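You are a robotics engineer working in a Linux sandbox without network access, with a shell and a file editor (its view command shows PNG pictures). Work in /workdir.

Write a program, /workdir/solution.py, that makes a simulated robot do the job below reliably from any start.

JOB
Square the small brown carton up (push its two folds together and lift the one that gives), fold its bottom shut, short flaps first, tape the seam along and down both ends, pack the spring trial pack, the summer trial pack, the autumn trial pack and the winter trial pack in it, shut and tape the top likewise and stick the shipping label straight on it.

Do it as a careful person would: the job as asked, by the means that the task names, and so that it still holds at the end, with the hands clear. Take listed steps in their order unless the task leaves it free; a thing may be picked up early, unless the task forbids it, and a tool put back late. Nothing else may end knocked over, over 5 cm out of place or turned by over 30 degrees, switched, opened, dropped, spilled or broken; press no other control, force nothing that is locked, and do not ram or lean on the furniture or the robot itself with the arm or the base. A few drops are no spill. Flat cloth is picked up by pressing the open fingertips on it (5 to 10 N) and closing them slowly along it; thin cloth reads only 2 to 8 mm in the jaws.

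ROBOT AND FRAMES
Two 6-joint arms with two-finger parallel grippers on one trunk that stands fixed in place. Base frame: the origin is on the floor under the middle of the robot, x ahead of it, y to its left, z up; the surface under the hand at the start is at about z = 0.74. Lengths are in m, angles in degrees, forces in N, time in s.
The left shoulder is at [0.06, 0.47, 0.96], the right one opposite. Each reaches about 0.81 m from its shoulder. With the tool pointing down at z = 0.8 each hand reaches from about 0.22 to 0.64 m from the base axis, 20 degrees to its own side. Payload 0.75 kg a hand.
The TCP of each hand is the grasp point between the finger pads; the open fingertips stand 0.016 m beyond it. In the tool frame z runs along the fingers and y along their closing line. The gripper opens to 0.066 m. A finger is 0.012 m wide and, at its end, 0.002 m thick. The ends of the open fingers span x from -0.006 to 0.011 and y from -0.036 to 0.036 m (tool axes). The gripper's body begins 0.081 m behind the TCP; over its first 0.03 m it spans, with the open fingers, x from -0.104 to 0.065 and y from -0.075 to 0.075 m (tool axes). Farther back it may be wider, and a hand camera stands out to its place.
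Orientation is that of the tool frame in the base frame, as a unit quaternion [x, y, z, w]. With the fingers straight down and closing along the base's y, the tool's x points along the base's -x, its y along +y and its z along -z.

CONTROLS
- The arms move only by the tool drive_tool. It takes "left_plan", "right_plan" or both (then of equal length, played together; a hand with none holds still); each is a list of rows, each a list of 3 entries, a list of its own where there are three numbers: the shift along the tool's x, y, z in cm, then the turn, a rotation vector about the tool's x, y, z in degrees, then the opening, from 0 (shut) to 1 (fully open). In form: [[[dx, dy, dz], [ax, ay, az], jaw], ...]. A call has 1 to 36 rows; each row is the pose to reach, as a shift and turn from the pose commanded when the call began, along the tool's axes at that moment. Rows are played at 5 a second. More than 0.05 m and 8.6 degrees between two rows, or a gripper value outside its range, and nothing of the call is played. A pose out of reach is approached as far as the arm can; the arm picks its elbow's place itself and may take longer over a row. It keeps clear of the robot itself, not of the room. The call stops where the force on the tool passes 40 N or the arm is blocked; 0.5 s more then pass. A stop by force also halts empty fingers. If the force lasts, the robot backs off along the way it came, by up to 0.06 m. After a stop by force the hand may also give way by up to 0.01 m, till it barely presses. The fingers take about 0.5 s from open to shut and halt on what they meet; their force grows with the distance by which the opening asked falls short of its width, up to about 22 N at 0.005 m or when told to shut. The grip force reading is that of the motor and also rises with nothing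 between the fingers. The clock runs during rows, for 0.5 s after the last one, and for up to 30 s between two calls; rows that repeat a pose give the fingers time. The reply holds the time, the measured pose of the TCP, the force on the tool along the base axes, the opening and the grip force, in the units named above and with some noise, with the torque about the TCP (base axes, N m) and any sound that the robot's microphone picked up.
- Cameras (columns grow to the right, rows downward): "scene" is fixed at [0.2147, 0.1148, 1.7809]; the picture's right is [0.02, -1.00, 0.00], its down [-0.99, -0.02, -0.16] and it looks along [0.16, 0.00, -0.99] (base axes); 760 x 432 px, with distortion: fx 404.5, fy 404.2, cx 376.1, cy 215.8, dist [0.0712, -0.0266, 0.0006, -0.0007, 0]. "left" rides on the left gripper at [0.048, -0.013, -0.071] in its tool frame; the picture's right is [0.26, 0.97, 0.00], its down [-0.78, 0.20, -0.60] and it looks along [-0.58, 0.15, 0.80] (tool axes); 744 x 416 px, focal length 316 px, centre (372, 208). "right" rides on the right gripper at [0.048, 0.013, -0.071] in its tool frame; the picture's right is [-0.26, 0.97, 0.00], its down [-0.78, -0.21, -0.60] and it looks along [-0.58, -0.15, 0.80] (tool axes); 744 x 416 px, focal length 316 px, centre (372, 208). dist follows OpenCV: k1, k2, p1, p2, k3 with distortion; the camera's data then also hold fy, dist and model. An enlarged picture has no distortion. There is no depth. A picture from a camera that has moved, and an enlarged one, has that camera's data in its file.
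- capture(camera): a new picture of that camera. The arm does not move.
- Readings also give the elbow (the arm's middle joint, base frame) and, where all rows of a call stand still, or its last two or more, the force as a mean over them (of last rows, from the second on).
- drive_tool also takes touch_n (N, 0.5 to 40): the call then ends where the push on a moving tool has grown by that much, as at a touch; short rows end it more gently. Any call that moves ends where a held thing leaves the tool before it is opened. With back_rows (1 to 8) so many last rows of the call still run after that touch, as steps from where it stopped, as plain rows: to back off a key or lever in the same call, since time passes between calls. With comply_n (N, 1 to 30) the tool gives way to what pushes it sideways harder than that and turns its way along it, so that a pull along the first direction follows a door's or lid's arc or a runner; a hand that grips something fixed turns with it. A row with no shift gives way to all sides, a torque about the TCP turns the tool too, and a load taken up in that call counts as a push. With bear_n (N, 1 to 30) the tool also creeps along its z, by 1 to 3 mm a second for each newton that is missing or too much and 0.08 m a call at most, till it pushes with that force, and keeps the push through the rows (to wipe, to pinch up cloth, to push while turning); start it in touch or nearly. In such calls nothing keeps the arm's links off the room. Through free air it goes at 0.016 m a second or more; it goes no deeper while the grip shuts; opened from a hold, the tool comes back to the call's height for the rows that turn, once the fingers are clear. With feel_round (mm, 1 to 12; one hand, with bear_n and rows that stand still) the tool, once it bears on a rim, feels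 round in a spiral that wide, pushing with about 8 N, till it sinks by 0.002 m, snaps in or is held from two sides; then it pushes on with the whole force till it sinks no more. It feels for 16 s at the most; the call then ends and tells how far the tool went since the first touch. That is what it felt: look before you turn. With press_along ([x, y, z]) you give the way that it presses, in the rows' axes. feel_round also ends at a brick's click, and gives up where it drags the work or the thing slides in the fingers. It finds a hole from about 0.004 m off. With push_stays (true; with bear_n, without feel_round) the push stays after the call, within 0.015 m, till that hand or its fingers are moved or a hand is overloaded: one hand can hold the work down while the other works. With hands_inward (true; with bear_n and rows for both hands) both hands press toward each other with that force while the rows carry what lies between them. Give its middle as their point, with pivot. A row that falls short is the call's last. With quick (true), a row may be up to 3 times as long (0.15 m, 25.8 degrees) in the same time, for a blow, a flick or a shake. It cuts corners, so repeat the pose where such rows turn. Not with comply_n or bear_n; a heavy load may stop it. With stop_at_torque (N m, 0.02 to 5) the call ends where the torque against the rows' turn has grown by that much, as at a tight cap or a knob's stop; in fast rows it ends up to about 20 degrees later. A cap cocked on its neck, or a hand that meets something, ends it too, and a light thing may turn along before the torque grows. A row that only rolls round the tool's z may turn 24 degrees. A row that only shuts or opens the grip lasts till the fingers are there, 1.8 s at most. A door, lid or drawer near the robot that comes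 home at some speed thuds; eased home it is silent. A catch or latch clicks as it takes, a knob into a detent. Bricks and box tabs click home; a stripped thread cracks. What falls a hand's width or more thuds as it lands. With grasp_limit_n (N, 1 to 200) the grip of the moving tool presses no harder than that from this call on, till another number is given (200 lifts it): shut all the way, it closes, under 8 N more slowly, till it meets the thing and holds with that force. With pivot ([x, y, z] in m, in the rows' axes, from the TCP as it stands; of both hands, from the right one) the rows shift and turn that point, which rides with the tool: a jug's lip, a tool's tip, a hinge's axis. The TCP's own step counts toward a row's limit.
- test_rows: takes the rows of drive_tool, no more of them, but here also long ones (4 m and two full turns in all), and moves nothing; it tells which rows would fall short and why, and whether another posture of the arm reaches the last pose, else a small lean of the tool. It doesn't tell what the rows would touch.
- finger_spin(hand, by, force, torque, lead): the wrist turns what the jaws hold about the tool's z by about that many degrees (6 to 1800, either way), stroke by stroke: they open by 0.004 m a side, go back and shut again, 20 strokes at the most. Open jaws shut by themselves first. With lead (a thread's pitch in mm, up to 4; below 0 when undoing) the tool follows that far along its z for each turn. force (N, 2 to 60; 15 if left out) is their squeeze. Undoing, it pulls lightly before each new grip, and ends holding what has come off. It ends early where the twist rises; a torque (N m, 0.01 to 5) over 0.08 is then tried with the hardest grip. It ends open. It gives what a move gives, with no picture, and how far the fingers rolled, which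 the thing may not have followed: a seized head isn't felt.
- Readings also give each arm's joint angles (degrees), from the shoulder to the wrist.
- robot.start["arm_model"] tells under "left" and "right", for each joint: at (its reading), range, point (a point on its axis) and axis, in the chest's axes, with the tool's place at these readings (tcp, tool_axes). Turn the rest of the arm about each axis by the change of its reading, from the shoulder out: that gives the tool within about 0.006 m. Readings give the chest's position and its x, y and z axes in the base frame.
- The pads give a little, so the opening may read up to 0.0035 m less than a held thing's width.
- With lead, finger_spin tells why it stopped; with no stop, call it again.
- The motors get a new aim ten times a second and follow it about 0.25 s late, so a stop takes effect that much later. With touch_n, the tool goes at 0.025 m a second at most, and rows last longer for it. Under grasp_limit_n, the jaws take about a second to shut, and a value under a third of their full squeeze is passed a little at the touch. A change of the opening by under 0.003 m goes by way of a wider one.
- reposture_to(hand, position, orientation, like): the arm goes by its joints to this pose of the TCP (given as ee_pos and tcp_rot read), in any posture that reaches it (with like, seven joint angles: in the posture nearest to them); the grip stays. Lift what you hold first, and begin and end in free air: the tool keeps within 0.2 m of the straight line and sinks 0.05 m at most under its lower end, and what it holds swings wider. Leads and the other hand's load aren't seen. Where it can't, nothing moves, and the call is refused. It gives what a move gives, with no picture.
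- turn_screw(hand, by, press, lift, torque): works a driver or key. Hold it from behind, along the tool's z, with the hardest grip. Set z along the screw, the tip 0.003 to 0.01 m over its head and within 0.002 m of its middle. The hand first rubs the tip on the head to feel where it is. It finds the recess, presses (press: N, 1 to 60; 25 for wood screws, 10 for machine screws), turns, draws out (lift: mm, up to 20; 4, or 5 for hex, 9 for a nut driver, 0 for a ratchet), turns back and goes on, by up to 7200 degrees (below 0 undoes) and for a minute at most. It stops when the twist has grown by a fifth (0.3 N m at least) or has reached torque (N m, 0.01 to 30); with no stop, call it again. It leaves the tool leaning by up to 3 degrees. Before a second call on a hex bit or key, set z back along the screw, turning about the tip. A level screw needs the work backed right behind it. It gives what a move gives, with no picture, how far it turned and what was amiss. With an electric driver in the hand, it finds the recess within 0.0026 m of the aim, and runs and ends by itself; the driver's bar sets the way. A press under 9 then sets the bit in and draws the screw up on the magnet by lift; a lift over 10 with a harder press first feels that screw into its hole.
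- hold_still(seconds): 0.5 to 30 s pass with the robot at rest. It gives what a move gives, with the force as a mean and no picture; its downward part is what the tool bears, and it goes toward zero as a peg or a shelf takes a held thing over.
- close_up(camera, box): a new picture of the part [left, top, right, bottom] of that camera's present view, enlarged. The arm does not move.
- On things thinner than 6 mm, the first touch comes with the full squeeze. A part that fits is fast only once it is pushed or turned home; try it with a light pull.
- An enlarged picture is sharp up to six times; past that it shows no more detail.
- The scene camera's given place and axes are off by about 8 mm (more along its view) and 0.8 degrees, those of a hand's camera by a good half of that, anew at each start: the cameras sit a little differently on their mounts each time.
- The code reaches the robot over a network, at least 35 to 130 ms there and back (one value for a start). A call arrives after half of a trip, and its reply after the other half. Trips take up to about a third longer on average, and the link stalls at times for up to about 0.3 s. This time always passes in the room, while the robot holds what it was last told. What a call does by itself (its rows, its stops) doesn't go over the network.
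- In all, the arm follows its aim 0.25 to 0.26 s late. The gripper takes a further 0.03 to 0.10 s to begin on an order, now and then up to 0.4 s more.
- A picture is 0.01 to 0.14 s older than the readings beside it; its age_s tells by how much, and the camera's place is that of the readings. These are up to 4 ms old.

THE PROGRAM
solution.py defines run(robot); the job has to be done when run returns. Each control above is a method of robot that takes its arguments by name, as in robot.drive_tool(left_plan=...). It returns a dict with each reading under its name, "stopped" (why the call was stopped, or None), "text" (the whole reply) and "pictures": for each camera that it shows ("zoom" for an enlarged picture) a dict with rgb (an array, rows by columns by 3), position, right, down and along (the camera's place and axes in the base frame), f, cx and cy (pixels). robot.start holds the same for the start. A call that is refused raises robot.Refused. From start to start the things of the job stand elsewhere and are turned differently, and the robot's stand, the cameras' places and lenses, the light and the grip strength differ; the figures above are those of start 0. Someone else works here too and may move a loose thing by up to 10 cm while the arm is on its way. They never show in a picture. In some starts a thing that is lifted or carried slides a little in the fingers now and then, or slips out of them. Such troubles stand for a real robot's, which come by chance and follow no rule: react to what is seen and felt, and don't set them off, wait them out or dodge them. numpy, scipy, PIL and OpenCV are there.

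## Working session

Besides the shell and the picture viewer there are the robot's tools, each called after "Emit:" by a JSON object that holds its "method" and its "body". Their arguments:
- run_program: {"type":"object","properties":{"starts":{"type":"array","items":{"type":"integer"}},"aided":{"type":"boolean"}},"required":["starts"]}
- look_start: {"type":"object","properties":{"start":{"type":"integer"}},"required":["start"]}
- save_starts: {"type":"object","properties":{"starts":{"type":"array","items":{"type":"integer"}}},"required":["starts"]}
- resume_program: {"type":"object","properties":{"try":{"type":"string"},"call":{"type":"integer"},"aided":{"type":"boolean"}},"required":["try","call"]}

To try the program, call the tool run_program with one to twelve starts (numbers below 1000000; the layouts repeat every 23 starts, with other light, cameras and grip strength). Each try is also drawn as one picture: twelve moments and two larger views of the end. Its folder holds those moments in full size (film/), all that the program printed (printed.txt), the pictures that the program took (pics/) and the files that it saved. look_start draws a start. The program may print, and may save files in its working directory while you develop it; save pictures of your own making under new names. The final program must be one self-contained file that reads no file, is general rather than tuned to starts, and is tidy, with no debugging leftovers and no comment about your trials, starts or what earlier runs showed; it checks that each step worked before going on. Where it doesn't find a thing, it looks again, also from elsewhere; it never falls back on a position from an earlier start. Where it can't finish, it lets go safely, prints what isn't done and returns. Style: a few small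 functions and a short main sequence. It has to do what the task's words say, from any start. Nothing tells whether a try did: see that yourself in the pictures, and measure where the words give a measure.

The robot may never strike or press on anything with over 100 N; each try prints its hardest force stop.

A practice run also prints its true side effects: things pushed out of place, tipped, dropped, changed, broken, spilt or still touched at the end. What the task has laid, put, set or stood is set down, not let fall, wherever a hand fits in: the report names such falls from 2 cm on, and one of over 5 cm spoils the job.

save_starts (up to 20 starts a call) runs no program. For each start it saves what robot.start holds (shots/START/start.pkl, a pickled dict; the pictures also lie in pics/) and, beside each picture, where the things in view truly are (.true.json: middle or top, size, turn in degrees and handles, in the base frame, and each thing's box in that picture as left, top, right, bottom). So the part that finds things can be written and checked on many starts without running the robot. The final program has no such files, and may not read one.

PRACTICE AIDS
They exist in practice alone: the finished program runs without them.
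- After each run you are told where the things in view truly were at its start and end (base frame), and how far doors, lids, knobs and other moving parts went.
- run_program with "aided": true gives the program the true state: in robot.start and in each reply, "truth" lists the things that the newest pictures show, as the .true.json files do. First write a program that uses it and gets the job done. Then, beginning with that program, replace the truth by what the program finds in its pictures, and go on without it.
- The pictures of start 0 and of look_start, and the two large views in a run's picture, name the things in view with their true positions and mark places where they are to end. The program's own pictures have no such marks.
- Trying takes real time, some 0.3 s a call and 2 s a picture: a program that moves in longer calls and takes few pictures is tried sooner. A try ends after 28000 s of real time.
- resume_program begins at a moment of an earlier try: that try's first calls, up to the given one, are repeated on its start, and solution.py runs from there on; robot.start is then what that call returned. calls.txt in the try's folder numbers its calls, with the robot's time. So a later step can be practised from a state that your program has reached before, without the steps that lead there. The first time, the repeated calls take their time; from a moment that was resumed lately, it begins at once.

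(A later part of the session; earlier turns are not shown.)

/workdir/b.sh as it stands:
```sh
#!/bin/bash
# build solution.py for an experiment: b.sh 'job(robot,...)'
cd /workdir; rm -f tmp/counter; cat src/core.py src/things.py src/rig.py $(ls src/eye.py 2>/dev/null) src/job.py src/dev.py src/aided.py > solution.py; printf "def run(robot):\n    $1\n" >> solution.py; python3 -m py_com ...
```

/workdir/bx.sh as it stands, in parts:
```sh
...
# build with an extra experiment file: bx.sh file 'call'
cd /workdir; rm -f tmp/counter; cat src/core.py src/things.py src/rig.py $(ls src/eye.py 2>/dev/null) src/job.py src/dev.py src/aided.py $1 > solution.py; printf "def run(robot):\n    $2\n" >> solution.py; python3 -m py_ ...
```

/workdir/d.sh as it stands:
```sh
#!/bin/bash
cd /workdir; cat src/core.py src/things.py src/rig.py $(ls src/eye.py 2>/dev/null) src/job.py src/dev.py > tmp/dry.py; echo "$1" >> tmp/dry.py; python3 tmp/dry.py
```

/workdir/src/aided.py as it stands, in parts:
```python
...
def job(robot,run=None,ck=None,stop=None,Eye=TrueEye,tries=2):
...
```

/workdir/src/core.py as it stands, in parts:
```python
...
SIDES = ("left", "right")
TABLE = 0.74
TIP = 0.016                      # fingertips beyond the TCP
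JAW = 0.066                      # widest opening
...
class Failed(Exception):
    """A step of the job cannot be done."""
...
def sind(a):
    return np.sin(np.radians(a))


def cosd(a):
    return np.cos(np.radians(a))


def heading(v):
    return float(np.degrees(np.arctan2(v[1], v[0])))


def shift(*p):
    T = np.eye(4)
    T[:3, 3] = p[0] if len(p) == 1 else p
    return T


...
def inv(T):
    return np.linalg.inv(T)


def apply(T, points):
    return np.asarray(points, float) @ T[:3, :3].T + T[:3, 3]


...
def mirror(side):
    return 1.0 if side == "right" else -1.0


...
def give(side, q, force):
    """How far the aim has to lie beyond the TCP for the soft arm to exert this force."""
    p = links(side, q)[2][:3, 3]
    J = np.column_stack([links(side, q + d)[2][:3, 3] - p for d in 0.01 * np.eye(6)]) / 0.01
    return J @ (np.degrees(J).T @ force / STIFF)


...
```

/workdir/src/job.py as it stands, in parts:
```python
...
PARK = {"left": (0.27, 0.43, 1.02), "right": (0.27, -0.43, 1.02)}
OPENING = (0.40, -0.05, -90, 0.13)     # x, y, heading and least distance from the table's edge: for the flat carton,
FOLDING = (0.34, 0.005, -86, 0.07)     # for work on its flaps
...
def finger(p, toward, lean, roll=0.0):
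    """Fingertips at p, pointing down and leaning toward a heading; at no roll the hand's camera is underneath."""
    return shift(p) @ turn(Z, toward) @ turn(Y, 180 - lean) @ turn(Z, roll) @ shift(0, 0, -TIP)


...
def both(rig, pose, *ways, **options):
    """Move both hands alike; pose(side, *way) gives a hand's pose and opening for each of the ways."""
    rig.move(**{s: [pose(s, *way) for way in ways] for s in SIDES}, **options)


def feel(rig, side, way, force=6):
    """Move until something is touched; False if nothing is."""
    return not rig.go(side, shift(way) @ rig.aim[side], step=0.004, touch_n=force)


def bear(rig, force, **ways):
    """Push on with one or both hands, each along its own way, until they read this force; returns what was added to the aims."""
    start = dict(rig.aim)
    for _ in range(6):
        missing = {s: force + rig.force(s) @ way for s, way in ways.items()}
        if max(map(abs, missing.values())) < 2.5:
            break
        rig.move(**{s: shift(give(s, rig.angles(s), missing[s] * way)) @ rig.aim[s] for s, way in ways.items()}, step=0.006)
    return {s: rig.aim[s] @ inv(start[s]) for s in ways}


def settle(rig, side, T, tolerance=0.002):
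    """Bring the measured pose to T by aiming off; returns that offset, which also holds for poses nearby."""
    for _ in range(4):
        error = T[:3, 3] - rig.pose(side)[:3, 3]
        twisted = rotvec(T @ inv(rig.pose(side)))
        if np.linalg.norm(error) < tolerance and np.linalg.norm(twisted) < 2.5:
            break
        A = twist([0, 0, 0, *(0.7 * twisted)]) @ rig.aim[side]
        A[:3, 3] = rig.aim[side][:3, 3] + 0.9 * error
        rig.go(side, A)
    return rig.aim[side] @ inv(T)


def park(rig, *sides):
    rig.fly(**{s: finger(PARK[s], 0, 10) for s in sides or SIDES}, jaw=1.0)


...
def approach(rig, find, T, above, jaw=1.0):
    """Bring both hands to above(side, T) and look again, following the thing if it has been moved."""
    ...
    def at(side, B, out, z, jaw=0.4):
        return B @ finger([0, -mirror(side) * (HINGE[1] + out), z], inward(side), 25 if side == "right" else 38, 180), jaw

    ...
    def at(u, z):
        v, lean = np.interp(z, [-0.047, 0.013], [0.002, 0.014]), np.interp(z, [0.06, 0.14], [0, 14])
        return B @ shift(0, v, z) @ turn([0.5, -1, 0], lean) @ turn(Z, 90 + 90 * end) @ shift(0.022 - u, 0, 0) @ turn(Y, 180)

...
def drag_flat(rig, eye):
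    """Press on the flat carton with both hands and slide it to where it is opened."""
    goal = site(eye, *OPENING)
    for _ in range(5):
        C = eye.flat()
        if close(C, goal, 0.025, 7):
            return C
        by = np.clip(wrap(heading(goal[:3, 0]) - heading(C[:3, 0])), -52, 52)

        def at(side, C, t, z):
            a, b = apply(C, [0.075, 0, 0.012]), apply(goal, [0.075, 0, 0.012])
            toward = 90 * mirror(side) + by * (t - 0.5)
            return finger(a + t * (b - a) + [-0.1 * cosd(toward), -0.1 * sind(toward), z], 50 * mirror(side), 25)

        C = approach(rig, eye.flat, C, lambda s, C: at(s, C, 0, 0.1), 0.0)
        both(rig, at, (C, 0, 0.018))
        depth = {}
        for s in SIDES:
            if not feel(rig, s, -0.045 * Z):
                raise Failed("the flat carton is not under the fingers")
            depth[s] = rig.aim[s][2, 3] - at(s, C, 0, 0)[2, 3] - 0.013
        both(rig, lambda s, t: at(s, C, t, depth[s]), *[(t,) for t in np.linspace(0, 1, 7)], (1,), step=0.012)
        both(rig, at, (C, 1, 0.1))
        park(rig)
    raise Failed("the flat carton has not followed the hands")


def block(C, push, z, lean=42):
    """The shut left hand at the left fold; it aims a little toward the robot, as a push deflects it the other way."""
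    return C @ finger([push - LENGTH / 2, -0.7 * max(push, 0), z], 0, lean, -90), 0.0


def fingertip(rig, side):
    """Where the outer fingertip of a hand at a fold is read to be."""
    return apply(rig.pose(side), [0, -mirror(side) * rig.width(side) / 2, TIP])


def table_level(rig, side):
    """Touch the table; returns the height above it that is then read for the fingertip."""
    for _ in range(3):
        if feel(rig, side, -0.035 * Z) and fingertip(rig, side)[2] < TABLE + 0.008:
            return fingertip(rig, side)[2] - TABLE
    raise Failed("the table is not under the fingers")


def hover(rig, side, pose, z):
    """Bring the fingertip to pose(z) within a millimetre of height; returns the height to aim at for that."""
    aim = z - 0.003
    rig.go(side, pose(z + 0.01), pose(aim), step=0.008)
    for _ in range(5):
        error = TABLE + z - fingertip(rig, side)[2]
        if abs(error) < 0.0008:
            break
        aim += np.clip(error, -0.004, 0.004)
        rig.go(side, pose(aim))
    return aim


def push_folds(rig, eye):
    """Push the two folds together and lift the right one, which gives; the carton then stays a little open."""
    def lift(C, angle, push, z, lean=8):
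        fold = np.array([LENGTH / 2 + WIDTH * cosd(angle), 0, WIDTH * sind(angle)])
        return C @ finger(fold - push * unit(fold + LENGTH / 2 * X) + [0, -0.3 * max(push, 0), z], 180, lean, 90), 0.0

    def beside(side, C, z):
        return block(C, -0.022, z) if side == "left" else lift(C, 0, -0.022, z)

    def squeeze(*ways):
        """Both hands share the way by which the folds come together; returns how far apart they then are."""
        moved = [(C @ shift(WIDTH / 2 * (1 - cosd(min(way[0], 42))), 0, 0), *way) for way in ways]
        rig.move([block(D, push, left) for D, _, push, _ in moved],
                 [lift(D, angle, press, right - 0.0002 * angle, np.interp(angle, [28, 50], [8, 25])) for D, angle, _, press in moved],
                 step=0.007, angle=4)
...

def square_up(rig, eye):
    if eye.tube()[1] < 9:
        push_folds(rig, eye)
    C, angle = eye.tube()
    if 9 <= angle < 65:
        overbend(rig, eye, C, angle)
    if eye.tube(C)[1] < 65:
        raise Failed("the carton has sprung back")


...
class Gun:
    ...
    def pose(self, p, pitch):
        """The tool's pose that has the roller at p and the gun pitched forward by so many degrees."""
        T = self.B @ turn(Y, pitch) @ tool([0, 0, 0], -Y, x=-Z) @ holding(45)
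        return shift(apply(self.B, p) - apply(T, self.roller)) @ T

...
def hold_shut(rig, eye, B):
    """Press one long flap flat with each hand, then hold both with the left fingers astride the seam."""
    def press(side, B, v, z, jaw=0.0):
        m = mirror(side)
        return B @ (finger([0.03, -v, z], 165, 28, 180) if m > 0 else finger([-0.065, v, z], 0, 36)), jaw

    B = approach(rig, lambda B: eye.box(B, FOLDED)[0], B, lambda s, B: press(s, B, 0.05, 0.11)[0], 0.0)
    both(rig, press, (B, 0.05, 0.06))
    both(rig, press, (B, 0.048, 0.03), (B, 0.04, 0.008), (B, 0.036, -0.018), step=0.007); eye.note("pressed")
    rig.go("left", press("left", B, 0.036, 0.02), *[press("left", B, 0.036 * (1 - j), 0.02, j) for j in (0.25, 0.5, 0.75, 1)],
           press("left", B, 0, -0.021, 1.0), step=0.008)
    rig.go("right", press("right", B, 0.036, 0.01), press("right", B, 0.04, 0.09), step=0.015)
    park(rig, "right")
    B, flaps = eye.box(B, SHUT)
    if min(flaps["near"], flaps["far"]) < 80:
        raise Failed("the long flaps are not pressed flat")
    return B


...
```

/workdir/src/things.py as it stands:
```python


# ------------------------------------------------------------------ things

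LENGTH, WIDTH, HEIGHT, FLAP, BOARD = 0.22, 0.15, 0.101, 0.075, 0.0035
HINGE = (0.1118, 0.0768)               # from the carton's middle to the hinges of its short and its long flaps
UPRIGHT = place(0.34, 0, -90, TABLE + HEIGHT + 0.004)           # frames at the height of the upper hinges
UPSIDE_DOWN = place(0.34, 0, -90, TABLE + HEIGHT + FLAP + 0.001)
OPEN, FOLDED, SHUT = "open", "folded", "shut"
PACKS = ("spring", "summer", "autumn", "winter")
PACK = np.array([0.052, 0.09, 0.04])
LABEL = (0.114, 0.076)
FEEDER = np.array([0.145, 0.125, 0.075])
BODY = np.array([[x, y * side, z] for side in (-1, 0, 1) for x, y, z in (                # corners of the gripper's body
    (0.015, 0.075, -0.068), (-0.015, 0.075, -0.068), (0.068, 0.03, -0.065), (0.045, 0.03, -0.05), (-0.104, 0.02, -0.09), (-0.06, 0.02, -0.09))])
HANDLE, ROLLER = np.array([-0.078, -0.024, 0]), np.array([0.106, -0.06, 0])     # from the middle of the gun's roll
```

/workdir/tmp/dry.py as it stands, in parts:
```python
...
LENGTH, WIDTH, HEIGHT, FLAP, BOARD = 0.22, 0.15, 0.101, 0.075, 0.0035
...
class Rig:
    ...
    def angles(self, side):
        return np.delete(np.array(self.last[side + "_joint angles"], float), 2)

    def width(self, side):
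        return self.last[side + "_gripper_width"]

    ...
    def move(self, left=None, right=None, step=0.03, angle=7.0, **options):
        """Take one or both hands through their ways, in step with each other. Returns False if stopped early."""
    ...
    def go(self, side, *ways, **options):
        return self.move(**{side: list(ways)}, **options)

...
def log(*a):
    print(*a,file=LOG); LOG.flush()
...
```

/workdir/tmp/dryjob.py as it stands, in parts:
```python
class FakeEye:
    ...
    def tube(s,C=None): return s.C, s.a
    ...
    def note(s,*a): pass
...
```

Emit:
{"method": "run_program", "body": {"starts": [14,10,20], "aided": true}}

```text
start 14: the program ran to its end; ended at 249 s after 191 calls; force stops 0; side effects: none; picture: runs/082_start14/film.png
truly, at the start (base frame, m): small brown carton middle [0.462, -0.097, 0.742], turned -69.0 degrees; spring trial pack middle [0.413, 0.293, 0.76], turned -151.0 degrees; small brown carton inside top [0.42, -0.113, 0.818], turned -69.0 degrees; summer trial pack middle [0.403, 0.133, 0.76], turned -70.0 degrees; autumn trial pack middle [0.547, 0.334, 0.76], turned -167.0 degrees; winter trial pack middle [0.548, 0.189, 0.76], turned -131.0 degrees; shipping label middle [0.674, 0.184, 0.815], turned -108.0 degrees; small brown carton left bottom flap middle [0.37, -0.095, 0.748], turned to 0.0 degrees (shut 90.0, open 0.0); small brown carton left wall middle [0.449, -0.064, 0.748], turned to 2.0 degrees (shut 90.0, open 0.0); small brown carton front bottom flap middle [0.379, -0.129, 0.742], turned to 0.0 degrees (shut 90.0, open 0.0); small brown carton left top flap middle [0.528, -0.033, 0.748], turned to 0.0 degrees (shut 90.0, open 0.0); small brown carton front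 top flap middle [0.545, -0.065, 0.742], turned to 0.0 degrees (shut 90.0, open 0.0); small brown carton back bottom flap middle [0.433, -0.269, 0.751], turned to 0.0 degrees (shut 90.0, open 0.0); small brown carton back wall middle [0.516, -0.237, 0.751], turned to 178.0 degrees (shut 90.0, open 0.0); small brown carton back top flap middle [0.598, -0.205, 0.751], turned to 0.0 degrees (shut 90.0, open 0.0); label feeder middle [0.699, 0.175, 0.777], turned -108.0 degrees
truly, at the end (base frame, m): small brown carton middle [0.439, -0.025, 0.742], turned -83.0 degrees; spring trial pack middle [0.413, 0.293, 0.76], turned -151.0 degrees; small brown carton inside top [0.395, -0.031, 0.818], turned -83.0 degrees; summer trial pack middle [0.425, 0.42, 0.76], turned -89.0 degrees; autumn trial pack middle [0.547, 0.334, 0.76], turned -167.0 degrees; winter trial pack middle [0.551, 0.441, 0.76], turned -87.0 degrees; shipping label middle [0.674, 0.184, 0.815], turned -108.0 degrees; small brown carton right wall middle [0.463, -0.209, 0.744], turned to 2.0 degrees (shut 90.0, open 0.0); small brown carton left wall middle [0.435, 0.01, 0.748], turned to 2.0 degrees (shut 90.0, open 0.0); small brown carton back wall middle [0.458, -0.174, 0.751], turned to 178.0 degrees (shut 90.0, open 0.0); small brown carton left top flap middle [0.519, 0.02, 0.748], turned to -0.1 degrees (shut 90.0, open 0.0); small brown carton left bottom flap middle [0.351, -0.001, 0.748], turned to 0.0 degrees (shut 90.0, open 0.0); small brown carton back bottom flap middle [0.37, -0.185, 0.751], turned to 0.1 degrees (shut 90.0, open 0.0); small brown carton back top flap middle [0.546, -0.163, 0.751], turned to 0.1 degrees (shut 90.0, open 0.0); small brown carton front top flap middle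 [0.527, -0.014, 0.742], turned to 0.4 degrees (shut 90.0, open 0.0); small brown carton front bottom flap middle [0.351, -0.036, 0.742], turned to 0.3 degrees (shut 90.0, open 0.0)
truly, parts that move: small brown carton left bottom flap turns from 90 (shut) to 0 (open) degrees: 0 at the start, 0 to 0 on the way, 0 at the end; small brown carton left wall turns from 90 (shut) to 0 (open) degrees: 2 at the start, 2 to 9.4 on the way, 2 at the end; small brown carton front bottom flap turns from 90 (shut) to 0 (open) degrees: 0 at the start, 0 to 0.3 on the way, 0.3 at the end; small brown carton left top flap turns from 90 (shut) to 0 (open) degrees: 0 at the start, -0.1 to 0 on the way, -0.1 at the end; small brown carton front top flap turns from 90 (shut) to 0 (open) degrees: 0 at the start, 0 to 0.4 on the way, 0.4 at the end; small brown carton back bottom flap turns from 90 (shut) to 0 (open) degrees: 0 at the start, 0 to 0.1 on the way, 0.1 at the end; small brown carton back wall turns from 90 (shut) to 0 (open) degrees: 178 at the start, 170.6 to 178 on the way, 178 at the end; small brown carton back top flap turns from 90 (shut) to 0 (open) degrees: 0 at the start, 0 to 0.1 on the way, 0.1 at the end

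start 10: the program ran to its end; ended at 227 s after 172 calls; force stops 3, the hardest at 46 N; side effects: none; picture: runs/082_start10/film.png
truly, at the start (base frame, m): spring trial pack middle [0.246, 0.255, 0.76], turned -58.0 degrees; small brown carton inside top [0.272, -0.116, 0.818], turned -56.0 degrees; summer trial pack middle [0.389, 0.41, 0.76], turned -66.0 degrees; autumn trial pack middle [0.405, 0.235, 0.76], turned -62.0 degrees; winter trial pack middle [0.312, 0.11, 0.76], turned -147.0 degrees; shipping label middle [0.526, 0.193, 0.815], turned -108.0 degrees; small brown carton left wall middle [0.289, -0.062, 0.748], turned to 2.0 degrees (shut 90.0, open 0.0); small brown carton left top flap middle [0.36, -0.015, 0.748], turned to 0.0 degrees (shut 90.0, open 0.0); small brown carton front top flap middle [0.383, -0.042, 0.742], turned to 0.0 degrees (shut 90.0, open 0.0); small brown carton left bottom flap middle [0.218, -0.109, 0.748], turned to 0.0 degrees (shut 90.0, open 0.0); small brown carton front bottom flap middle [0.235, -0.14, 0.742], turned to 0.0 degrees (shut 90.0, open 0.0); small brown carton back wall middle [0.392, -0.216, 0.751], turned to 178.0 degrees (shut 90.0, open 0.0); small brown carton back top flap middle [0.466, -0.167, 0.751], turned to 0.0 degrees (shut 90.0, open 0.0); label feeder middle [0.551, 0.185, 0.777], turned -108.0 degrees; small brown carton back bottom flap middle [0.318, -0.265, 0.751], turned to 0.0 degrees (shut 90.0, open 0.0); small brown carton right wall middle [0.411, -0.245, 0.744], turned to 2.0 degrees (shut 90.0, open 0.0)
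truly, at the end (base frame, m): small brown carton middle [0.372, 0.084, 0.742], turned -95.0 degrees; spring trial pack middle [0.246, 0.255, 0.76], turned -58.0 degrees; small brown carton inside top [0.327, 0.087, 0.818], turned -95.0 degrees; autumn trial pack middle [0.422, 0.237, 0.76], turned -61.0 degrees; winter trial pack middle [0.53, 0.42, 0.76], turned -90.0 degrees; shipping label middle [0.543, 0.229, 0.815], turned -123.0 degrees; red tape gun middle [0.429, -0.422, 0.769], turned 23.0 degrees; small brown carton left bottom flap middle [0.29, 0.125, 0.748], turned to -0.0 degrees (shut 90.0, open 0.0); small brown carton left wall middle [0.374, 0.119, 0.748], turned to 2.0 degrees (shut 90.0, open 0.0); small brown carton front bottom flap middle [0.283, 0.091, 0.742], turned to 0.3 degrees (shut 90.0, open 0.0)
truly, parts that move: small brown carton left wall turns from 90 (shut) to 0 (open) degrees: 2 at the start, 2 to 2.1 on the way, 2 at the end; small brown carton left top flap turns from 90 (shut) to 0 (open) degrees: 0 at the start, 0 to 0 on the way, 0 at the end; small brown carton front top flap turns from 90 (shut) to 0 (open) degrees: 0 at the start, 0 to 0.4 on the way, -0 at the end; small brown carton left bottom flap turns from 90 (shut) to 0 (open) degrees: 0 at the start, 0 to 0 on the way, -0 at the end; small brown carton front bottom flap turns from 90 (shut) to 0 (open) degrees: 0 at the start, 0 to 0.4 on the way, 0.3 at the end; small brown carton back wall turns from 90 (shut) to 0 (open) degrees: 178 at the start, 177.9 to 178 on the way, 178 at the end; small brown carton back top flap turns from 90 (shut) to 0 (open) degrees: 0 at the start, 0 to 0.2 on the way, 0.2 at the end; small brown carton back bottom flap turns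 from 90 (shut) to 0 (open) degrees: 0 at the start, 0 to 0.1 on the way, 0.1 at the end

start 20: the program ran to its end; ended at 237 s after 161 calls; force stops 1, the hardest at 41 N; side effects: none; picture: runs/082_start20/film.png
truly, at the start (base frame, m): small brown carton middle [0.4, -0.045, 0.742], turned -90.0 degrees; spring trial pack middle [0.305, 0.27, 0.76], turned -88.0 degrees; small brown carton inside top [0.355, -0.045, 0.818], turned -90.0 degrees; summer trial pack middle [0.377, 0.191, 0.76], turned -106.0 degrees; autumn trial pack middle [0.43, 0.27, 0.76], turned -91.0 degrees; winter trial pack middle [0.441, 0.348, 0.76], turned 96.0 degrees; shipping label middle [0.555, 0.23, 0.815], turned -90.0 degrees; small brown carton left bottom flap middle [0.315, -0.01, 0.748], turned to 0.0 degrees (shut 90.0, open 0.0); small brown carton left wall middle [0.4, -0.01, 0.748], turned to 2.0 degrees (shut 90.0, open 0.0); small brown carton front bottom flap middle [0.311, -0.045, 0.742], turned to 0.0 degrees (shut 90.0, open 0.0); small brown carton left top flap middle [0.485, -0.01, 0.748], turned to 0.0 degrees (shut 90.0, open 0.0); small brown carton front top flap middle [0.489, -0.045, 0.742], turned to 0.0 degrees (shut 90.0, open 0.0); small brown carton back bottom flap middle [0.311, -0.195, 0.751], turned to 0.0 degrees (shut 90.0, open 0.0); small brown carton back wall middle [0.4, -0.195, 0.751], turned to 178.0 degrees (shut 90.0, open 0.0); small brown carton back top flap middle [0.489, -0.195, 0.751], turned to 0.0 degrees (shut 90.0, open 0.0); label feeder middle [0.581, 0.23, 0.777], turned -90.0 degrees
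truly, at the end (base frame, m): small brown carton middle [0.263, -0.012, 0.742], turned -50.0 degrees; spring trial pack middle [0.305, 0.27, 0.76], turned -88.0 degrees; small brown carton inside top [0.229, -0.041, 0.818], turned -50.0 degrees; summer trial pack middle [0.312, 0.42, 0.76], turned -89.0 degrees; autumn trial pack middle [0.43, 0.27, 0.76], turned -91.0 degrees; winter trial pack middle [0.441, 0.348, 0.76], turned 96.0 degrees; shipping label middle [0.555, 0.23, 0.815], turned -90.0 degrees; red tape gun middle [0.414, -0.476, 0.769], turned 10.0 degrees; small brown carton back bottom flap middle [0.291, -0.184, 0.751], turned to 0.0 degrees (shut 90.0, open 0.0); small brown carton back wall middle [0.359, -0.128, 0.751], turned to 178.0 degrees (shut 90.0, open 0.0); label feeder middle [0.581, 0.23, 0.777], turned -90.0 degrees
truly, parts that move: small brown carton left bottom flap turns from 90 (shut) to 0 (open) degrees: 0 at the start, 0 to 0 on the way, 0 at the end; small brown carton left wall turns from 90 (shut) to 0 (open) degrees: 2 at the start, 2 to 10.7 on the way, 2 at the end; small brown carton front bottom flap turns from 90 (shut) to 0 (open) degrees: 0 at the start, 0 to 0.3 on the way, 0.3 at the end; small brown carton left top flap turns from 90 (shut) to 0 (open) degrees: 0 at the start, -0.1 to 0.4 on the way, 0.4 at the end; small brown carton front top flap turns from 90 (shut) to 0 (open) degrees: 0 at the start, 0 to 0.4 on the way, -0 at the end; small brown carton back bottom flap turns from 90 (shut) to 0 (open) degrees: 0 at the start, 0 to 0 on the way, 0 at the end; small brown carton back wall turns from 90 (shut) to 0 (open) degrees: 178 at the start, 169.3 to 178 on the way, 178 at the end; small brown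 carton back top flap turns from 90 (shut) to 0 (open) degrees: 0 at the start, 0 to 0.1 on the way, 0.1 at the end
```

```bash
cd /workdir; for s in 14 10 20; do echo "## $s"; grep -v tube runs/082_start$s/log.txt | cut -c1-190 | tail -24; done
```

```text
## 14
edge 0.31800000000000017
CK dragged call 49 t 78.6
lean 21 0 table {'left': 0.0041, 'right': -0.0004} [-2.1  1.1  8.4] [-2.2 -0.8 11.6] 6
  want 0 21 5 h [-0.2, 4.0] [-0.2, 24.3] F [-7 20 10] [ -2 -21   2] [20, -20] off [-12 -15   3] [-12  39   3] WALL 2.0 tilt 3
  want 0 21 4 h [-0.2, 4.8] [-0.2, 23.8] F [-9 19 10] [ -3 -22   1] [19, -21] off [-14 -17   3] [-14  43   3] WALL 2.0 tilt 3
lean 28 0 table {'left': 0.0044, 'right': -0.0002} [-0.6 -0.6  9.1] [-1.5 -0.5  9.9] 6
  want 0 21 3 h [0.8, 5.0] [0.9, 24.0] F [-7 17 13] [ -4 -21   4] [21, -18] off [-13 -15   3] [-13  38   3] WALL 2.0 tilt 3
lean 14 0 table {'left': 0.0028, 'right': -0.0002} [-1.5  0.8  4.7] [ 0.7  0.3 12.3] 6
  want 0 21 3 h [0.2, 4.7] [0.0, 23.6] F [-7 18 10] [ -3 -20   0] [19, -18] off [-10 -14   2] [-14  42   3] WALL 2.0 tilt 3
lean 35 0 table {'left': 0.004, 'right': -0.0005} [-0.7  0.8  9.8] [ 0.3 -1.2 13.8] 6
  want 0 21 5 h [1.0, 6.0] [0.9, 23.9] F [-5 18 10] [ -4 -22   5] [20, -18] off [-14 -17   3] [-13  38   2] WALL 2.0 tilt 3
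lean 42 -90 table {'left': -0.0029, 'right': -0.0004} [-0.3  1.3 11. ] [-1.6 -1.1 11.5] 5
  want 1.7 20 8 h [0.9, 4.6] [0.8, 22.6] F [-11  14  10] [ -2 -19   2] [14, -18] off [ 8  9 -1] [-16  45   3] WALL 2.0 tilt 2
  want 1.7 20 4 h [2.7, 4.7] [2.8, 23.4] F [-6 15 13] [ -2 -21   1] [15, -19] off [ -9 -11   2] [-14  40   2] WALL 9.4 tilt 0
lean 30 -90 table {'left': 0.0007, 'right': -0.0005} [0.  0.3 4.7] [-0.3 -0.4 15.7] 6
  want 3 20 3 h [2.9, 5.4] [3.0, 23.6] F [-4 15 12] [ -3 -18   1] [16, -17] off [-17 -20   3] [-15  41   2] WALL 9.1 tilt 0
lean 22 180 table {'left': 0.0014, 'right': -0.0005} [ 0.4 -0.1  9.2] [-1.1 -0.2  9.6] 5
  want 0 20 3 h [0.3, 4.8] [0.3, 21.9] F [-10  16  10] [ -4 -19   2] [16, -17] off [-6 -8  1] [-14  40   2] WALL 2.0 tilt 3
## 10
edge 0.2340000000000001
CK dragged call 31 t 49.6
lean 21 0 table {'left': 0.0037, 'right': 0.0024} [-0.3  0.   7. ] [ 2.4 -1.3 12.7] 6
  want 0 24 3 h [-0.5, 0.7] [-0.6, 22.4] F [-9 23 13] [ -4 -23   4] [24, -20] off [-10 -12   3] [-7 24  2] WALL 2.0 tilt 2
  want 0 24 3 h [-0.4, 6.1] [-0.4, 29.9] F [-8 21 13] [ -1 -23   1] [22, -20] off [-11 -13   3] [-8 26  2] WALL 2.0 tilt 4
lean 28 0 table {'left': 0.0036, 'right': 0.0023} [-0.6  2.2  9.7] [ 1.8 -0.7 12.5] 6
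  want 0 24 4 h [0.6, 6.2] [0.5, 29.7] F [-4 22 15] [ -2 -24   2] [23, -22] off [-13 -15   4] [-9 29  3] WALL 2.0 tilt 4
lean 14 0 table {'left': 0.0026, 'right': 0.0027} [-1.9  2.5  4.7] [-1.6 -1.5 13.4] 6
  want 0 24 5 h [-1.0, 4.5] [-0.9, 22.2] F [-2 20 13] [ -1 -25   6] [20, -22] off [-11 -15   4] [-12  35   3] WALL 2.0 tilt 2
lean 35 0 table {'left': 0.0031, 'right': 0.0027} [-2.5  4.  14.1] [-1.8 -1.4  7.2] 6
  want 0 23 6 h [0.6, 6.6] [0.5, 28.1] F [-10  18  18] [ -2 -24   2] [19, -22] off [2 2 0] [-10  29   2] WALL 2.1 tilt 4
lean 42 -90 table {'left': 0.026, 'right': 0.0028} [-2.6  0.1 11.3] [-1.9  0.3  9.5] 4
  want 1.7 23 8 h [35.9, 12.5] [36.4, 33.1] F [ 0 -1 -2] [ -8 -14   2] [-1, -9] off [-157 -147   51] [-56 130  16] WALL 2.1 tilt 3
  #148 drive_tool: stopped in row 1 (left hand): the force on the tool passed its limit at 43 N (the readings | 
FAILED stopped in row 1 (left hand): the force on the tool passed its limit at 43 N (the readings are from after the stop); the commanded pose is now the measured one
  #157 drive_tool: stopped in row 2 (left hand): the force on the tool passed its limit at 45 N (the readings | 
FAILED stopped in row 2 (left hand): the force on the tool passed its limit at 45 N (the readings are from after the stop); the commanded pose is now the measured one
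  #166 drive_tool: stopped in row 2 (left hand): the force on the tool passed its limit at 46 N (the readings | 
FAILED stopped in row 2 (left hand): the force on the tool passed its limit at 46 N (the readings are from after the stop); the commanded pose is now the measured one
## 20
edge 0.20800000000000007
CK dragged call 31 t 48.6
lean 21 0 table {'left': 0.003, 'right': 0.0016} [0.1 0.6 9.9] [-1.8 -1.1  8.5] 5
  want 0 23 3 h [-0.5, 7.1] [-0.5, 33.1] F [-5 21 10] [ -4 -21   0] [23, -18] off [-22 -24   4] [-6 24  3] WALL 2.0 tilt 4
  want 0 23 3 h [-0.3, 2.5] [-0.3, 23.1] F [-8 22 13] [ -4 -22   2] [22, -18] off [-13 -15   2] [-6 25  3] WALL 2.0 tilt 3
lean 28 0 table {'left': 0.0038, 'right': 0.0018} [0.6 0.  8.7] [ 1.7  0.4 12.9] 6
  want 0 23 3 h [-0.4, 2.3] [-0.5, 24.3] F [-7 19 13] [ -4 -21   3] [20, -19] off [-10 -11   1] [-7 29  4] WALL 10.6 tilt 0
lean 14 0 table {'left': 0.0022, 'right': 0.0019} [-1.6  2.4  3.4] [-0.9 -1.2 15.3] 6
  want 0 22 3 h [-0.5, 2.7] [-0.6, 24.6] F [-8 20 12] [ -4 -21   2] [21, -17] off [-13 -15   2] [-7 27  3] WALL 10.7 tilt 0
lean 35 0 table {'left': 0.0041, 'right': 0.0016} [-1.   0.1  7.6] [-1.1 -0.8 10.5] 6
  want 0 22 6 h [-0.1, 2.2] [-0.0, 23.9] F [-6 21 13] [ -5 -22   5] [20, -18] off [-7 -8  1] [-9 34  4] WALL 2.0 tilt 3
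lean 42 -90 table {'left': 0.002, 'right': 0.002} [ 1.2 -0.1  8.8] [ 0.6 -0.6  7.6] 3
  want 1.7 22 8 h [22.9, 42.1] [23.6, 60.9] F [ 0 -1 -2] [-3 -2  0] [0, 0] off [-184 -158   38] [-73 175  34] WALL 2.0 tilt 0
  #140 drive_tool: stopped in row 3 (left hand): the force on the tool passed its limit at 41 N (the readings | 
FAILED stopped in row 3 (left hand): the force on the tool passed its limit at 41 N (the readings are from after the stop); the commanded pose is now the measured one
  #147 drive_tool:  | left hand out of reach, approached as far as the arm can: row 19 (row 19: the arm would meet the robot's body; short by 0.034 m and 4.0 degrees)
FAILED a pose is out of reach
  #154 drive_tool:  | left hand out of reach, approached as far as the arm can: row 34 (row 34: the arm would meet the robot's body; short by 0.008 m and 3.0 degrees)
FAILED a pose is out of reach
```

```bash
cd /workdir && cp src/job.py tmp/job_081.py && python3 - <<'EOF'
s=open('src/job.py').read()
a=s.index('def bear(rig'); b=s.index('def settle(rig')
s=s[:a]+'''def bear(rig, force, tries=6, **ways):
    """Push on with one or both hands, each along its own way, until they read this force; returns what was added to the aims."""
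    start = dict(rig.aim)
    for _ in range(tries):
        missing = {s: min(10, force + rig.force(s) @ way) for s, way in ways.items()}
        if max(map(abs, missing.values())) < 2.5:
            break
        rig.move(**{s: pushing(rig, s, rig.aim[s], missing[s] * way) for s, way in ways.items()}, step=0.006)
    return {s: shift(rig.aim[s][:3, 3] - start[s][:3, 3]) for s in ways}


def pushing(rig, side, T, force):
    """Where to aim for a hand that is held at T to exert this force."""
    return shift(give(side, rig.angles(side), force)) @ T


'''+s[b:]
a=s.index('def block(C'); b=s.index('def square_up')
s=s[:a]+'''def fingertip(rig, side):
    """Where the outer fingertip of a hand at a fold is read to be."""
    return apply(rig.pose(side), [0, -mirror(side) * rig.width(side) / 2, TIP])


def table_level(rig, *sides):
    """Touch the table; returns the height above it that is then read for the fingertips."""
    bear(rig, 12, **{s: -Z for s in sides})
    level = {s: fingertip(rig, s)[2] - TABLE for s in sides}
    if max(level.values()) > 0.009:
        raise Failed("the table is not under the fingers")
    return level


def hover(rig, pose, heights):
    """Bring the fingertips to pose(side, height) within a millimetre; returns the heights to aim at for that."""
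    aims = {s: z - 0.004 for s, z in heights.items()}
    rig.move(**{s: [pose(s, z + 0.016), pose(s, z)] for s, z in aims.items()}, step=0.008)
    for _ in range(5):
        errors = {s: TABLE + z - fingertip(rig, s)[2] for s, z in heights.items()}
        if abs(errors["left"]) < 0.0007 and abs(errors["right"]) < 0.002:
            break
        aims = {s: z + np.clip(errors[s], -0.004, 0.004) for s, z in aims.items()}
        rig.move(**{s: pose(s, z) for s, z in aims.items()})
    return aims


def push_folds(rig, eye):
    """Push the two folds together and lift the right one, which gives; the carton then stays a little open."""
    def pad(C, out, z, lean=30, rolled=0.0, jaw=1.0):
        """The left hand's outer finger at the left fold; rolling takes the other finger out of the wall's way."""
        T = finger([-LENGTH / 2 - out - 0.005 * rolled, 0, z], -20 * min(rolled, 2 - rolled), lean, -90 + 80 * min(rolled, 1))
        return C @ T @ shift(0, -jaw * JAW / 2, 0), jaw

    def lift(C, out, z, angle=0):
        p = [LENGTH / 2 + WIDTH * cosd(angle) + out, 0, WIDTH * sind(angle) - 0.0003 * angle + z]
        return C @ finger(p, 180, np.interp(angle, [28, 50], [8, 25]), 90), 0.0

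    def beside(side, C, out, z):
        return (pad if side == "left" else lift)(C, out, z)

    def squeeze(*ways):
        """Each way is the angle, the force and the left hand's attitude; returns how far apart the folds then are."""
        plans = {"left": [], "right": []}
        for angle, force, *attitude in ways:
            D = C @ shift(WIDTH / 2 * (1 - cosd(min(angle, 42))), 0, 0)
            down = 0.2 * force + (5 if attitude else 0)
            for s, (T, jaw), F in (("left", pad(D, 0, aims["left"], *attitude), force * C[:3, 0] - down * Z),
                                   ("right", lift(D, 0, aims["right"], angle), -force * C[:3, 0])):
                plans[s].append((pushing(rig, s, off[s] @ T, F), jaw))
        rig.move(**plans, step=0.007, angle=6)
        return np.linalg.norm(fingertip(rig, "left") - fingertip(rig, "right"))

    C = approach(rig, eye.flat, drag_flat(rig, eye), lambda s, C: beside(s, C, 0.024, 0.1)[0], 0.0)
    both(rig, beside, (C, 0.024, 0.008))
    level = table_level(rig, *SIDES); log(level)
    for height in (0.003, 0.002, 0.004):                  # the fold gives only if it is pushed between its two layers
        aims = hover(rig, lambda s, z: beside(s, C, 0.012, z), {"left": level["left"] + height, "right": level["right"] + 0.0045})
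        off = {s: np.eye(4) for s in SIDES}
        if squeeze((0, 3), (0, 14)) < LENGTH + WIDTH - 0.028:
            raise Failed("a finger has slipped over its fold")
        off = bear(rig, 19, 2, left=C[:3, 0] - 0.2 * Z, right=-C[:3, 0]); log("h", fingertip(rig, "left")[2] - TABLE - level["left"], *[off[s][:3, 3] for s in SIDES]); eye.note(0)
        if (rig.force("right") - rig.force("left")) @ C[:3, 0] < 24:
            raise Failed("a finger has slipped over its fold")
        flat = np.linalg.norm(fingertip(rig, "left") - fingertip(rig, "right"))
        now = squeeze((10, 14), (21, 14)); log("span", flat, flat - now); eye.note(21)
        if now < flat - 0.002:
            break
        squeeze((10, 10), (0, 4), (0, -8))
    else:
        raise Failed("the fold has not given")
    squeeze((20, 10), *[(20, 10, 30 - 7 * t, t) for t in np.linspace(0.2, 1, 5)]); eye.note(20.1)
    squeeze(*[(20, 10, 23, 1, jaw) for jaw in (0.8, 0.6, 0.4, 0.2, 0)]); eye.note(20.2)
    for angle, lean, force in ((32, 23, 10), (44, 25, 10), (56, 31, 9), (66, 36, 8), (76, 38, 7)):
        squeeze((angle, force, lean, 1, 0)); eye.note(angle)
    squeeze((58, 2, 36, 1, 0), (42, -1, 33, 1, 0))
    C = C @ shift(0.019, 0, 0)
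    rig.move([pad(C, out, z, 30, 1, 0) for out, z in ((0.01, 0.005), (0.03, 0.02), (0.04, 0.11))],
             [lift(C, *way) for way in ((0.008, 0, 28), (0.035, 0.006, 22), (0.035, 0.09, 22))], step=0.015)
    park(rig)


def overbend(rig, eye, C, start):
    """Raise the right fold between the open fingers and, bearing down on it, swing the carton well past square."""
    def block(C, out, z):
        return C @ finger([-LENGTH / 2 - out, 0, z], 0, 40, -90), 0.0

    def astride(C, angle, drop, out=0.0):
        steep = max(angle, 60)
        u = LENGTH / 2 + WIDTH * cosd(angle) - min(drop, 0.027) * cosd(steep) / sind(steep)
        return C @ finger([u + out, 0, max(0.025, WIDTH * sind(angle) - drop)], 180, 30, 90) @ shift(0, JAW / 2, 0)

    def beside(side, C, z):
        return block(C, 0.022, z) if side == "left" else (astride(C, start, 0.038 - z, 0.035), 1.0)

    def swing(force, *ways):
        rig.go("right", *[pushing(rig, "right", off @ astride(C, *way), -force * C[:3, 0]) for way in ways], step=0.008)

    C, off = approach(rig, lambda C: eye.tube(C)[0], C, lambda s, C: beside(s, C, 0.1)[0]), np.eye(4)
    both(rig, beside, (C, 0.008))
    level = table_level(rig, "left")["left"]
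    rig.go("left", pushing(rig, "left", block(C, 0, level)[0], 5 * C[:3, 0] - 5 * Z), step=0.008)
    swing(7, *[(angle, 0.017) for angle in (start, 35, 48, 60) if angle >= start])
    for _ in range(8):
        u, _, z = apply(inv(C), fingertip(rig, "right")) - apply(inv(C), fingertip(rig, "left"))
        angle = heading([u - LENGTH - 0.007, z]); eye.note(round(angle))
        if angle > 81:
            break
        off = shift((rig.aim["right"][:3, 3] - astride(C, angle, 0.017)[:3, 3]) * [1, 1, 0])
        swing(0, (min(angle + 12, 88), 0.017))
    else:
        raise Failed("the walls do not come upright")
    swing(0, (88, 0.03))
    off = bear(rig, 19, right=-Z)["right"] @ off; eye.note(90)
    rig.go("left", block(C, 0.04, 0.015), block(C, 0.11, 0.11), step=0.015); eye.note(91)
    for angle in (104, 120, 135):
        swing(0, (angle - 8, 0.03), (angle, 0.03)); eye.note(angle)
        off = bear(rig, 18, 1, right=-Z)["right"] @ off
    off = np.eye(4)
    swing(0, (120, 0.027), (100, 0.02, 0.005), (80, 0.01, 0.015), (80, -0.05, 0.03))
    park(rig)


'''+s[b:]
s=s.replace("OPENING = (0.40, -0.05, -90, 0.13) ","OPENING = (0.385, -0.06, -90, 0.11)")
open('src/job.py','w').write(s)
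EOF
cat tmp/dryjob.py
```

```text
class FakeEye:
    def __init__(s): s.k=0; s.edge=EDGE; s.C=site(s,*OPENING); s.far=0
    def flat(s,C=None): return s.C
    def tube(s,C=None): return s.C, s.a
    def box(s,B,state): return lifted(site(s,*s.at),B[2,3]-TABLE),dict(left=90,right=90,near=90,far=90 if state!=OPEN else s.far)
    def note(s,*a): pass
    def label(s,L=None): return place(0.62,0.2,0,0.815)
    def packed(s,n): return False
    def pack(s,n): return place(0.4,0.3+0.0*len(n),0) if n=='spring' else place(0.1,0.1),PACK
    def pack_by_hand(s,n,P,size): return P
import io,contextlib
def feel(rig,side,way,force=6):
    rig.go(side,shift(np.array(way)*0.5)@rig.aim[side]); return force<10
def T(name,f,*a,w=None):
    g=dry(); o=io.StringIO()
    if w: g.width=lambda s:w
    with contextlib.redirect_stdout(o):
        try: f(g,e,*a)
        except Failed as x: print('FAILED',x)
    t=o.getvalue(); L=[l for l in t.split('\n') if 'dry' in l]
    out=[]
    for h in 'lr':
        m=[tuple(map(int,x)) for x in re.findall(r' %s m(-?\d+) f(\d+) e(\d+)'%h,t)]
        if m: out.append('%s: m%d f%d e%d'%(h,min(x[0] for x in m),max(x[1] for x in m),min(x[2] for x in m)))
    print(name,*out,L[-1].split()[1],[l for l in t.split('\n') if 'FAILED' in l])
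    if name in SHOW: print(t)
def tape(g,e,B):
    B=e.box(B,SHUT)[0]; hold_shut(g,e,B); gun=Gun.__new__(Gun); gun.rig,gun.B,gun.off,gun.roller=g,B,np.zeros(3),apply(inv(holding(45)),ROLLER)
    T=gun.pose([0.17,0,0.05],10); g.robot.q['right']=joints('right',T,EASY); g.robot.aim['right']=g.aim['right']=T; g.last=g.robot.reply()
    for u,z,p in ((0.16,-0.058,20),(0.09,-0.058,20),(0.09,0.02,20),(0.085,0,10),(0.01,-0.01,-8),(-0.105,-0.01,-15),(-0.108,0.022,-25),(-0.14,0.012,-60),(-0.135,-0.008,-60),(-0.09,-0.058,-60),(-0.16,-0.055,-60),(-0.16,0.07,-45),(-0.18,0.1,-20)): gun.to(u,z,p,tries=0)
    g.go('left',lifted(g.aim['left'],0.07)); g.go('left',B @ finger([-0.03, 0.052, 0.015], -65, 50))
for EDGE in EDGES:
    print('EDGE',EDGE); e=FakeEye(); e.at=FOLDING
    e.a=0; T('square',square_up); e.a=28; T('over',square_up)
    e.a=80; T('stand',stand_on_end)
    T('foldb',fold_flaps,UPSIDE_DOWN,w=0.004);
    T('turn',turn_over); e.at=(FOLDING[0],0.04,-86,0.065); T('foldt',fold_flaps,UPRIGHT,w=0.004); T('spread',spread_flap); T('pack1',pack,'spring',{1:0.04,-1:1},w=0.052); T('pack2',pack,'spring',{1:1,-1:0.04},w=0.052)
    T('bring',bring,UPSIDE_DOWN,FOLDED,TAPING); T('bringt',bring,UPRIGHT,FOLDED,TAPING)
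    e.at=TAPING; T('tapeb',tape,UPSIDE_DOWN); T('tapet',tape,UPRIGHT)
    T('label',stick_label)
```

```bash
cd /workdir && python3 - <<'EOF'
s=open('src/job.py').read()
s=s.replace("heading([u - LENGTH - 0.007, z])","heading([u - LENGTH, z])").replace("if angle > 81:","if angle > 79:")
s=s.replace('''        both(rig, at, (C, 0, 0.018))
        depth = {}
        for s in SIDES:
            if not feel(rig, s, -0.045 * Z):
                raise Failed("the flat carton is not under the fingers")
            depth[s] = rig.aim[s][2, 3] - at(s, C, 0, 0)[2, 3] - 0.013
        both(rig, lambda s, t: at(s, C, t, depth[s]), *[(t,) for t in np.linspace(0, 1, 7)], (1,), step=0.012)
''','''        both(rig, at, (C, 0, 0.008))
        off = bear(rig, 15, left=-Z, right=-Z)
        both(rig, lambda s, t: off[s] @ at(s, C, t, 0.008), *[(t,) for t in np.linspace(0, 1, 7)], (1,), step=0.012)
''')
s=s.replace('''    both(rig, press, (B, 0.048, 0.03), (B, 0.04, 0.008), (B, 0.036, -0.018), step=0.007); eye.note("pressed")
    rig.go("left", press("left", B, 0.036, 0.02), *[press("left", B, 0.036 * (1 - j), 0.02, j) for j in (0.25, 0.5, 0.75, 1)],
           press("left", B, 0, -0.021, 1.0), step=0.008)
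''','''    both(rig, press, (B, 0.048, 0.03), (B, 0.041, 0.01), (B, 0.039, 0.002), step=0.007)
    bear(rig, 17, left=-Z, right=-Z); eye.note("pressed")
    rig.go("left", press("left", B, 0.036, 0.02), *[press("left", B, 0.036 * (1 - j), 0.02, j) for j in (0.25, 0.5, 0.75, 1)],
           press("left", B, 0, -0.002, 1.0), step=0.008)
    bear(rig, 18, left=-Z)
''')
open('src/job.py','w').write(s)
s=open('tmp/dryjob.py').read()
s=s.replace("def T(name","def bear(rig,force,tries=6,**ways): return {s:np.eye(4) for s in ways}\ndef table_level(rig,*sides): return {s:0 for s in sides}\nRig.force=lambda s,side: np.array([0,-20*mirror(side),0])\ndef T(name")
open('tmp/dryjob.py','w').write(s)
EOF
./d.sh "EDGES=(0.2,0.32); SHOW=('square',)
$(cat tmp/dryjob.py | sed "s/^    e.a=80; T('stand',stand_on_end)/    e.a=80; T('stand',stand_on_end); continue/")" 2>&1 | cut -c1-150 | head -60
```

```text
EDGE 0.2
{'left': 0, 'right': 0}
square l: m28 f4 e89 r: m45 f4 e99 t9 ['FAILED a finger has slipped over its fold']
  dry t4  l m42 f4 e92 [44 28 92 32 42 23] r m49 f3 e99 [ 16  10 120  10  48  10]
  dry t5  l m31 f3 e93 [44 39 94 42 32 11] r m47 f4 e99 [ 16  23 123  15  32   4]
  dry t6  l m29 f2 e92 [45 41 92 42 32 12] r m45 f1 e99 [ 18  25 122  15  31   6]
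  dry t7  l m29 f1 e92 [45 41 92 41 32 13] r m46 f1 e99 [ 18  24 122  15  32   6]
  dry t9  l m28 f1 e89 [51 42 89 38 31 21] r m45 f1 e99 [ 24  25 121  14  32  13]
FAILED a finger has slipped over its fold

over l: m28 f8 e99 r: m42 f5 e98 t29 ['FAILED the carton has sprung back']
stand l: m14 f7 e45 r: m14 f11 e50 t19 []
EDGE 0.32
{'left': 0, 'right': 0}
square l: m23 f4 e79 r: m40 f4 e99 t10 ['FAILED a finger has slipped over its fold']
  dry t4  l m36 f4 e82 [41 34 82 31 48 23] r m49 f3 e99 [ 15  16 110  10  52   9]
  dry t5  l m26 f3 e83 [41 44 84 38 38 13] r m42 f4 e99 [ 15  28 113  13  37   4]
  dry t7  l m24 f2 e82 [42 46 82 38 38 14] r m40 f1 e99 [ 16  30 112  13  36   6]
  dry t8  l m24 f0 e82 [42 46 82 37 38 15] r m41 f1 e99 [ 16  29 112  13  37   6]
  dry t10  l m23 f1 e79 [48 47 79 34 37 23] r m40 f1 e99 [ 23  30 110  12  37  13]
FAILED a finger has slipped over its fold

over l: m24 f7 e91 r: m37 f6 e89 t30 ['FAILED the carton has sprung back']
stand l: m21 f8 e43 r: m2 f12 e49 t20 []
```

```bash
cd /workdir && ./b.sh 'job(robot,stop=6)'
```

```text
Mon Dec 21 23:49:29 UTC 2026
```

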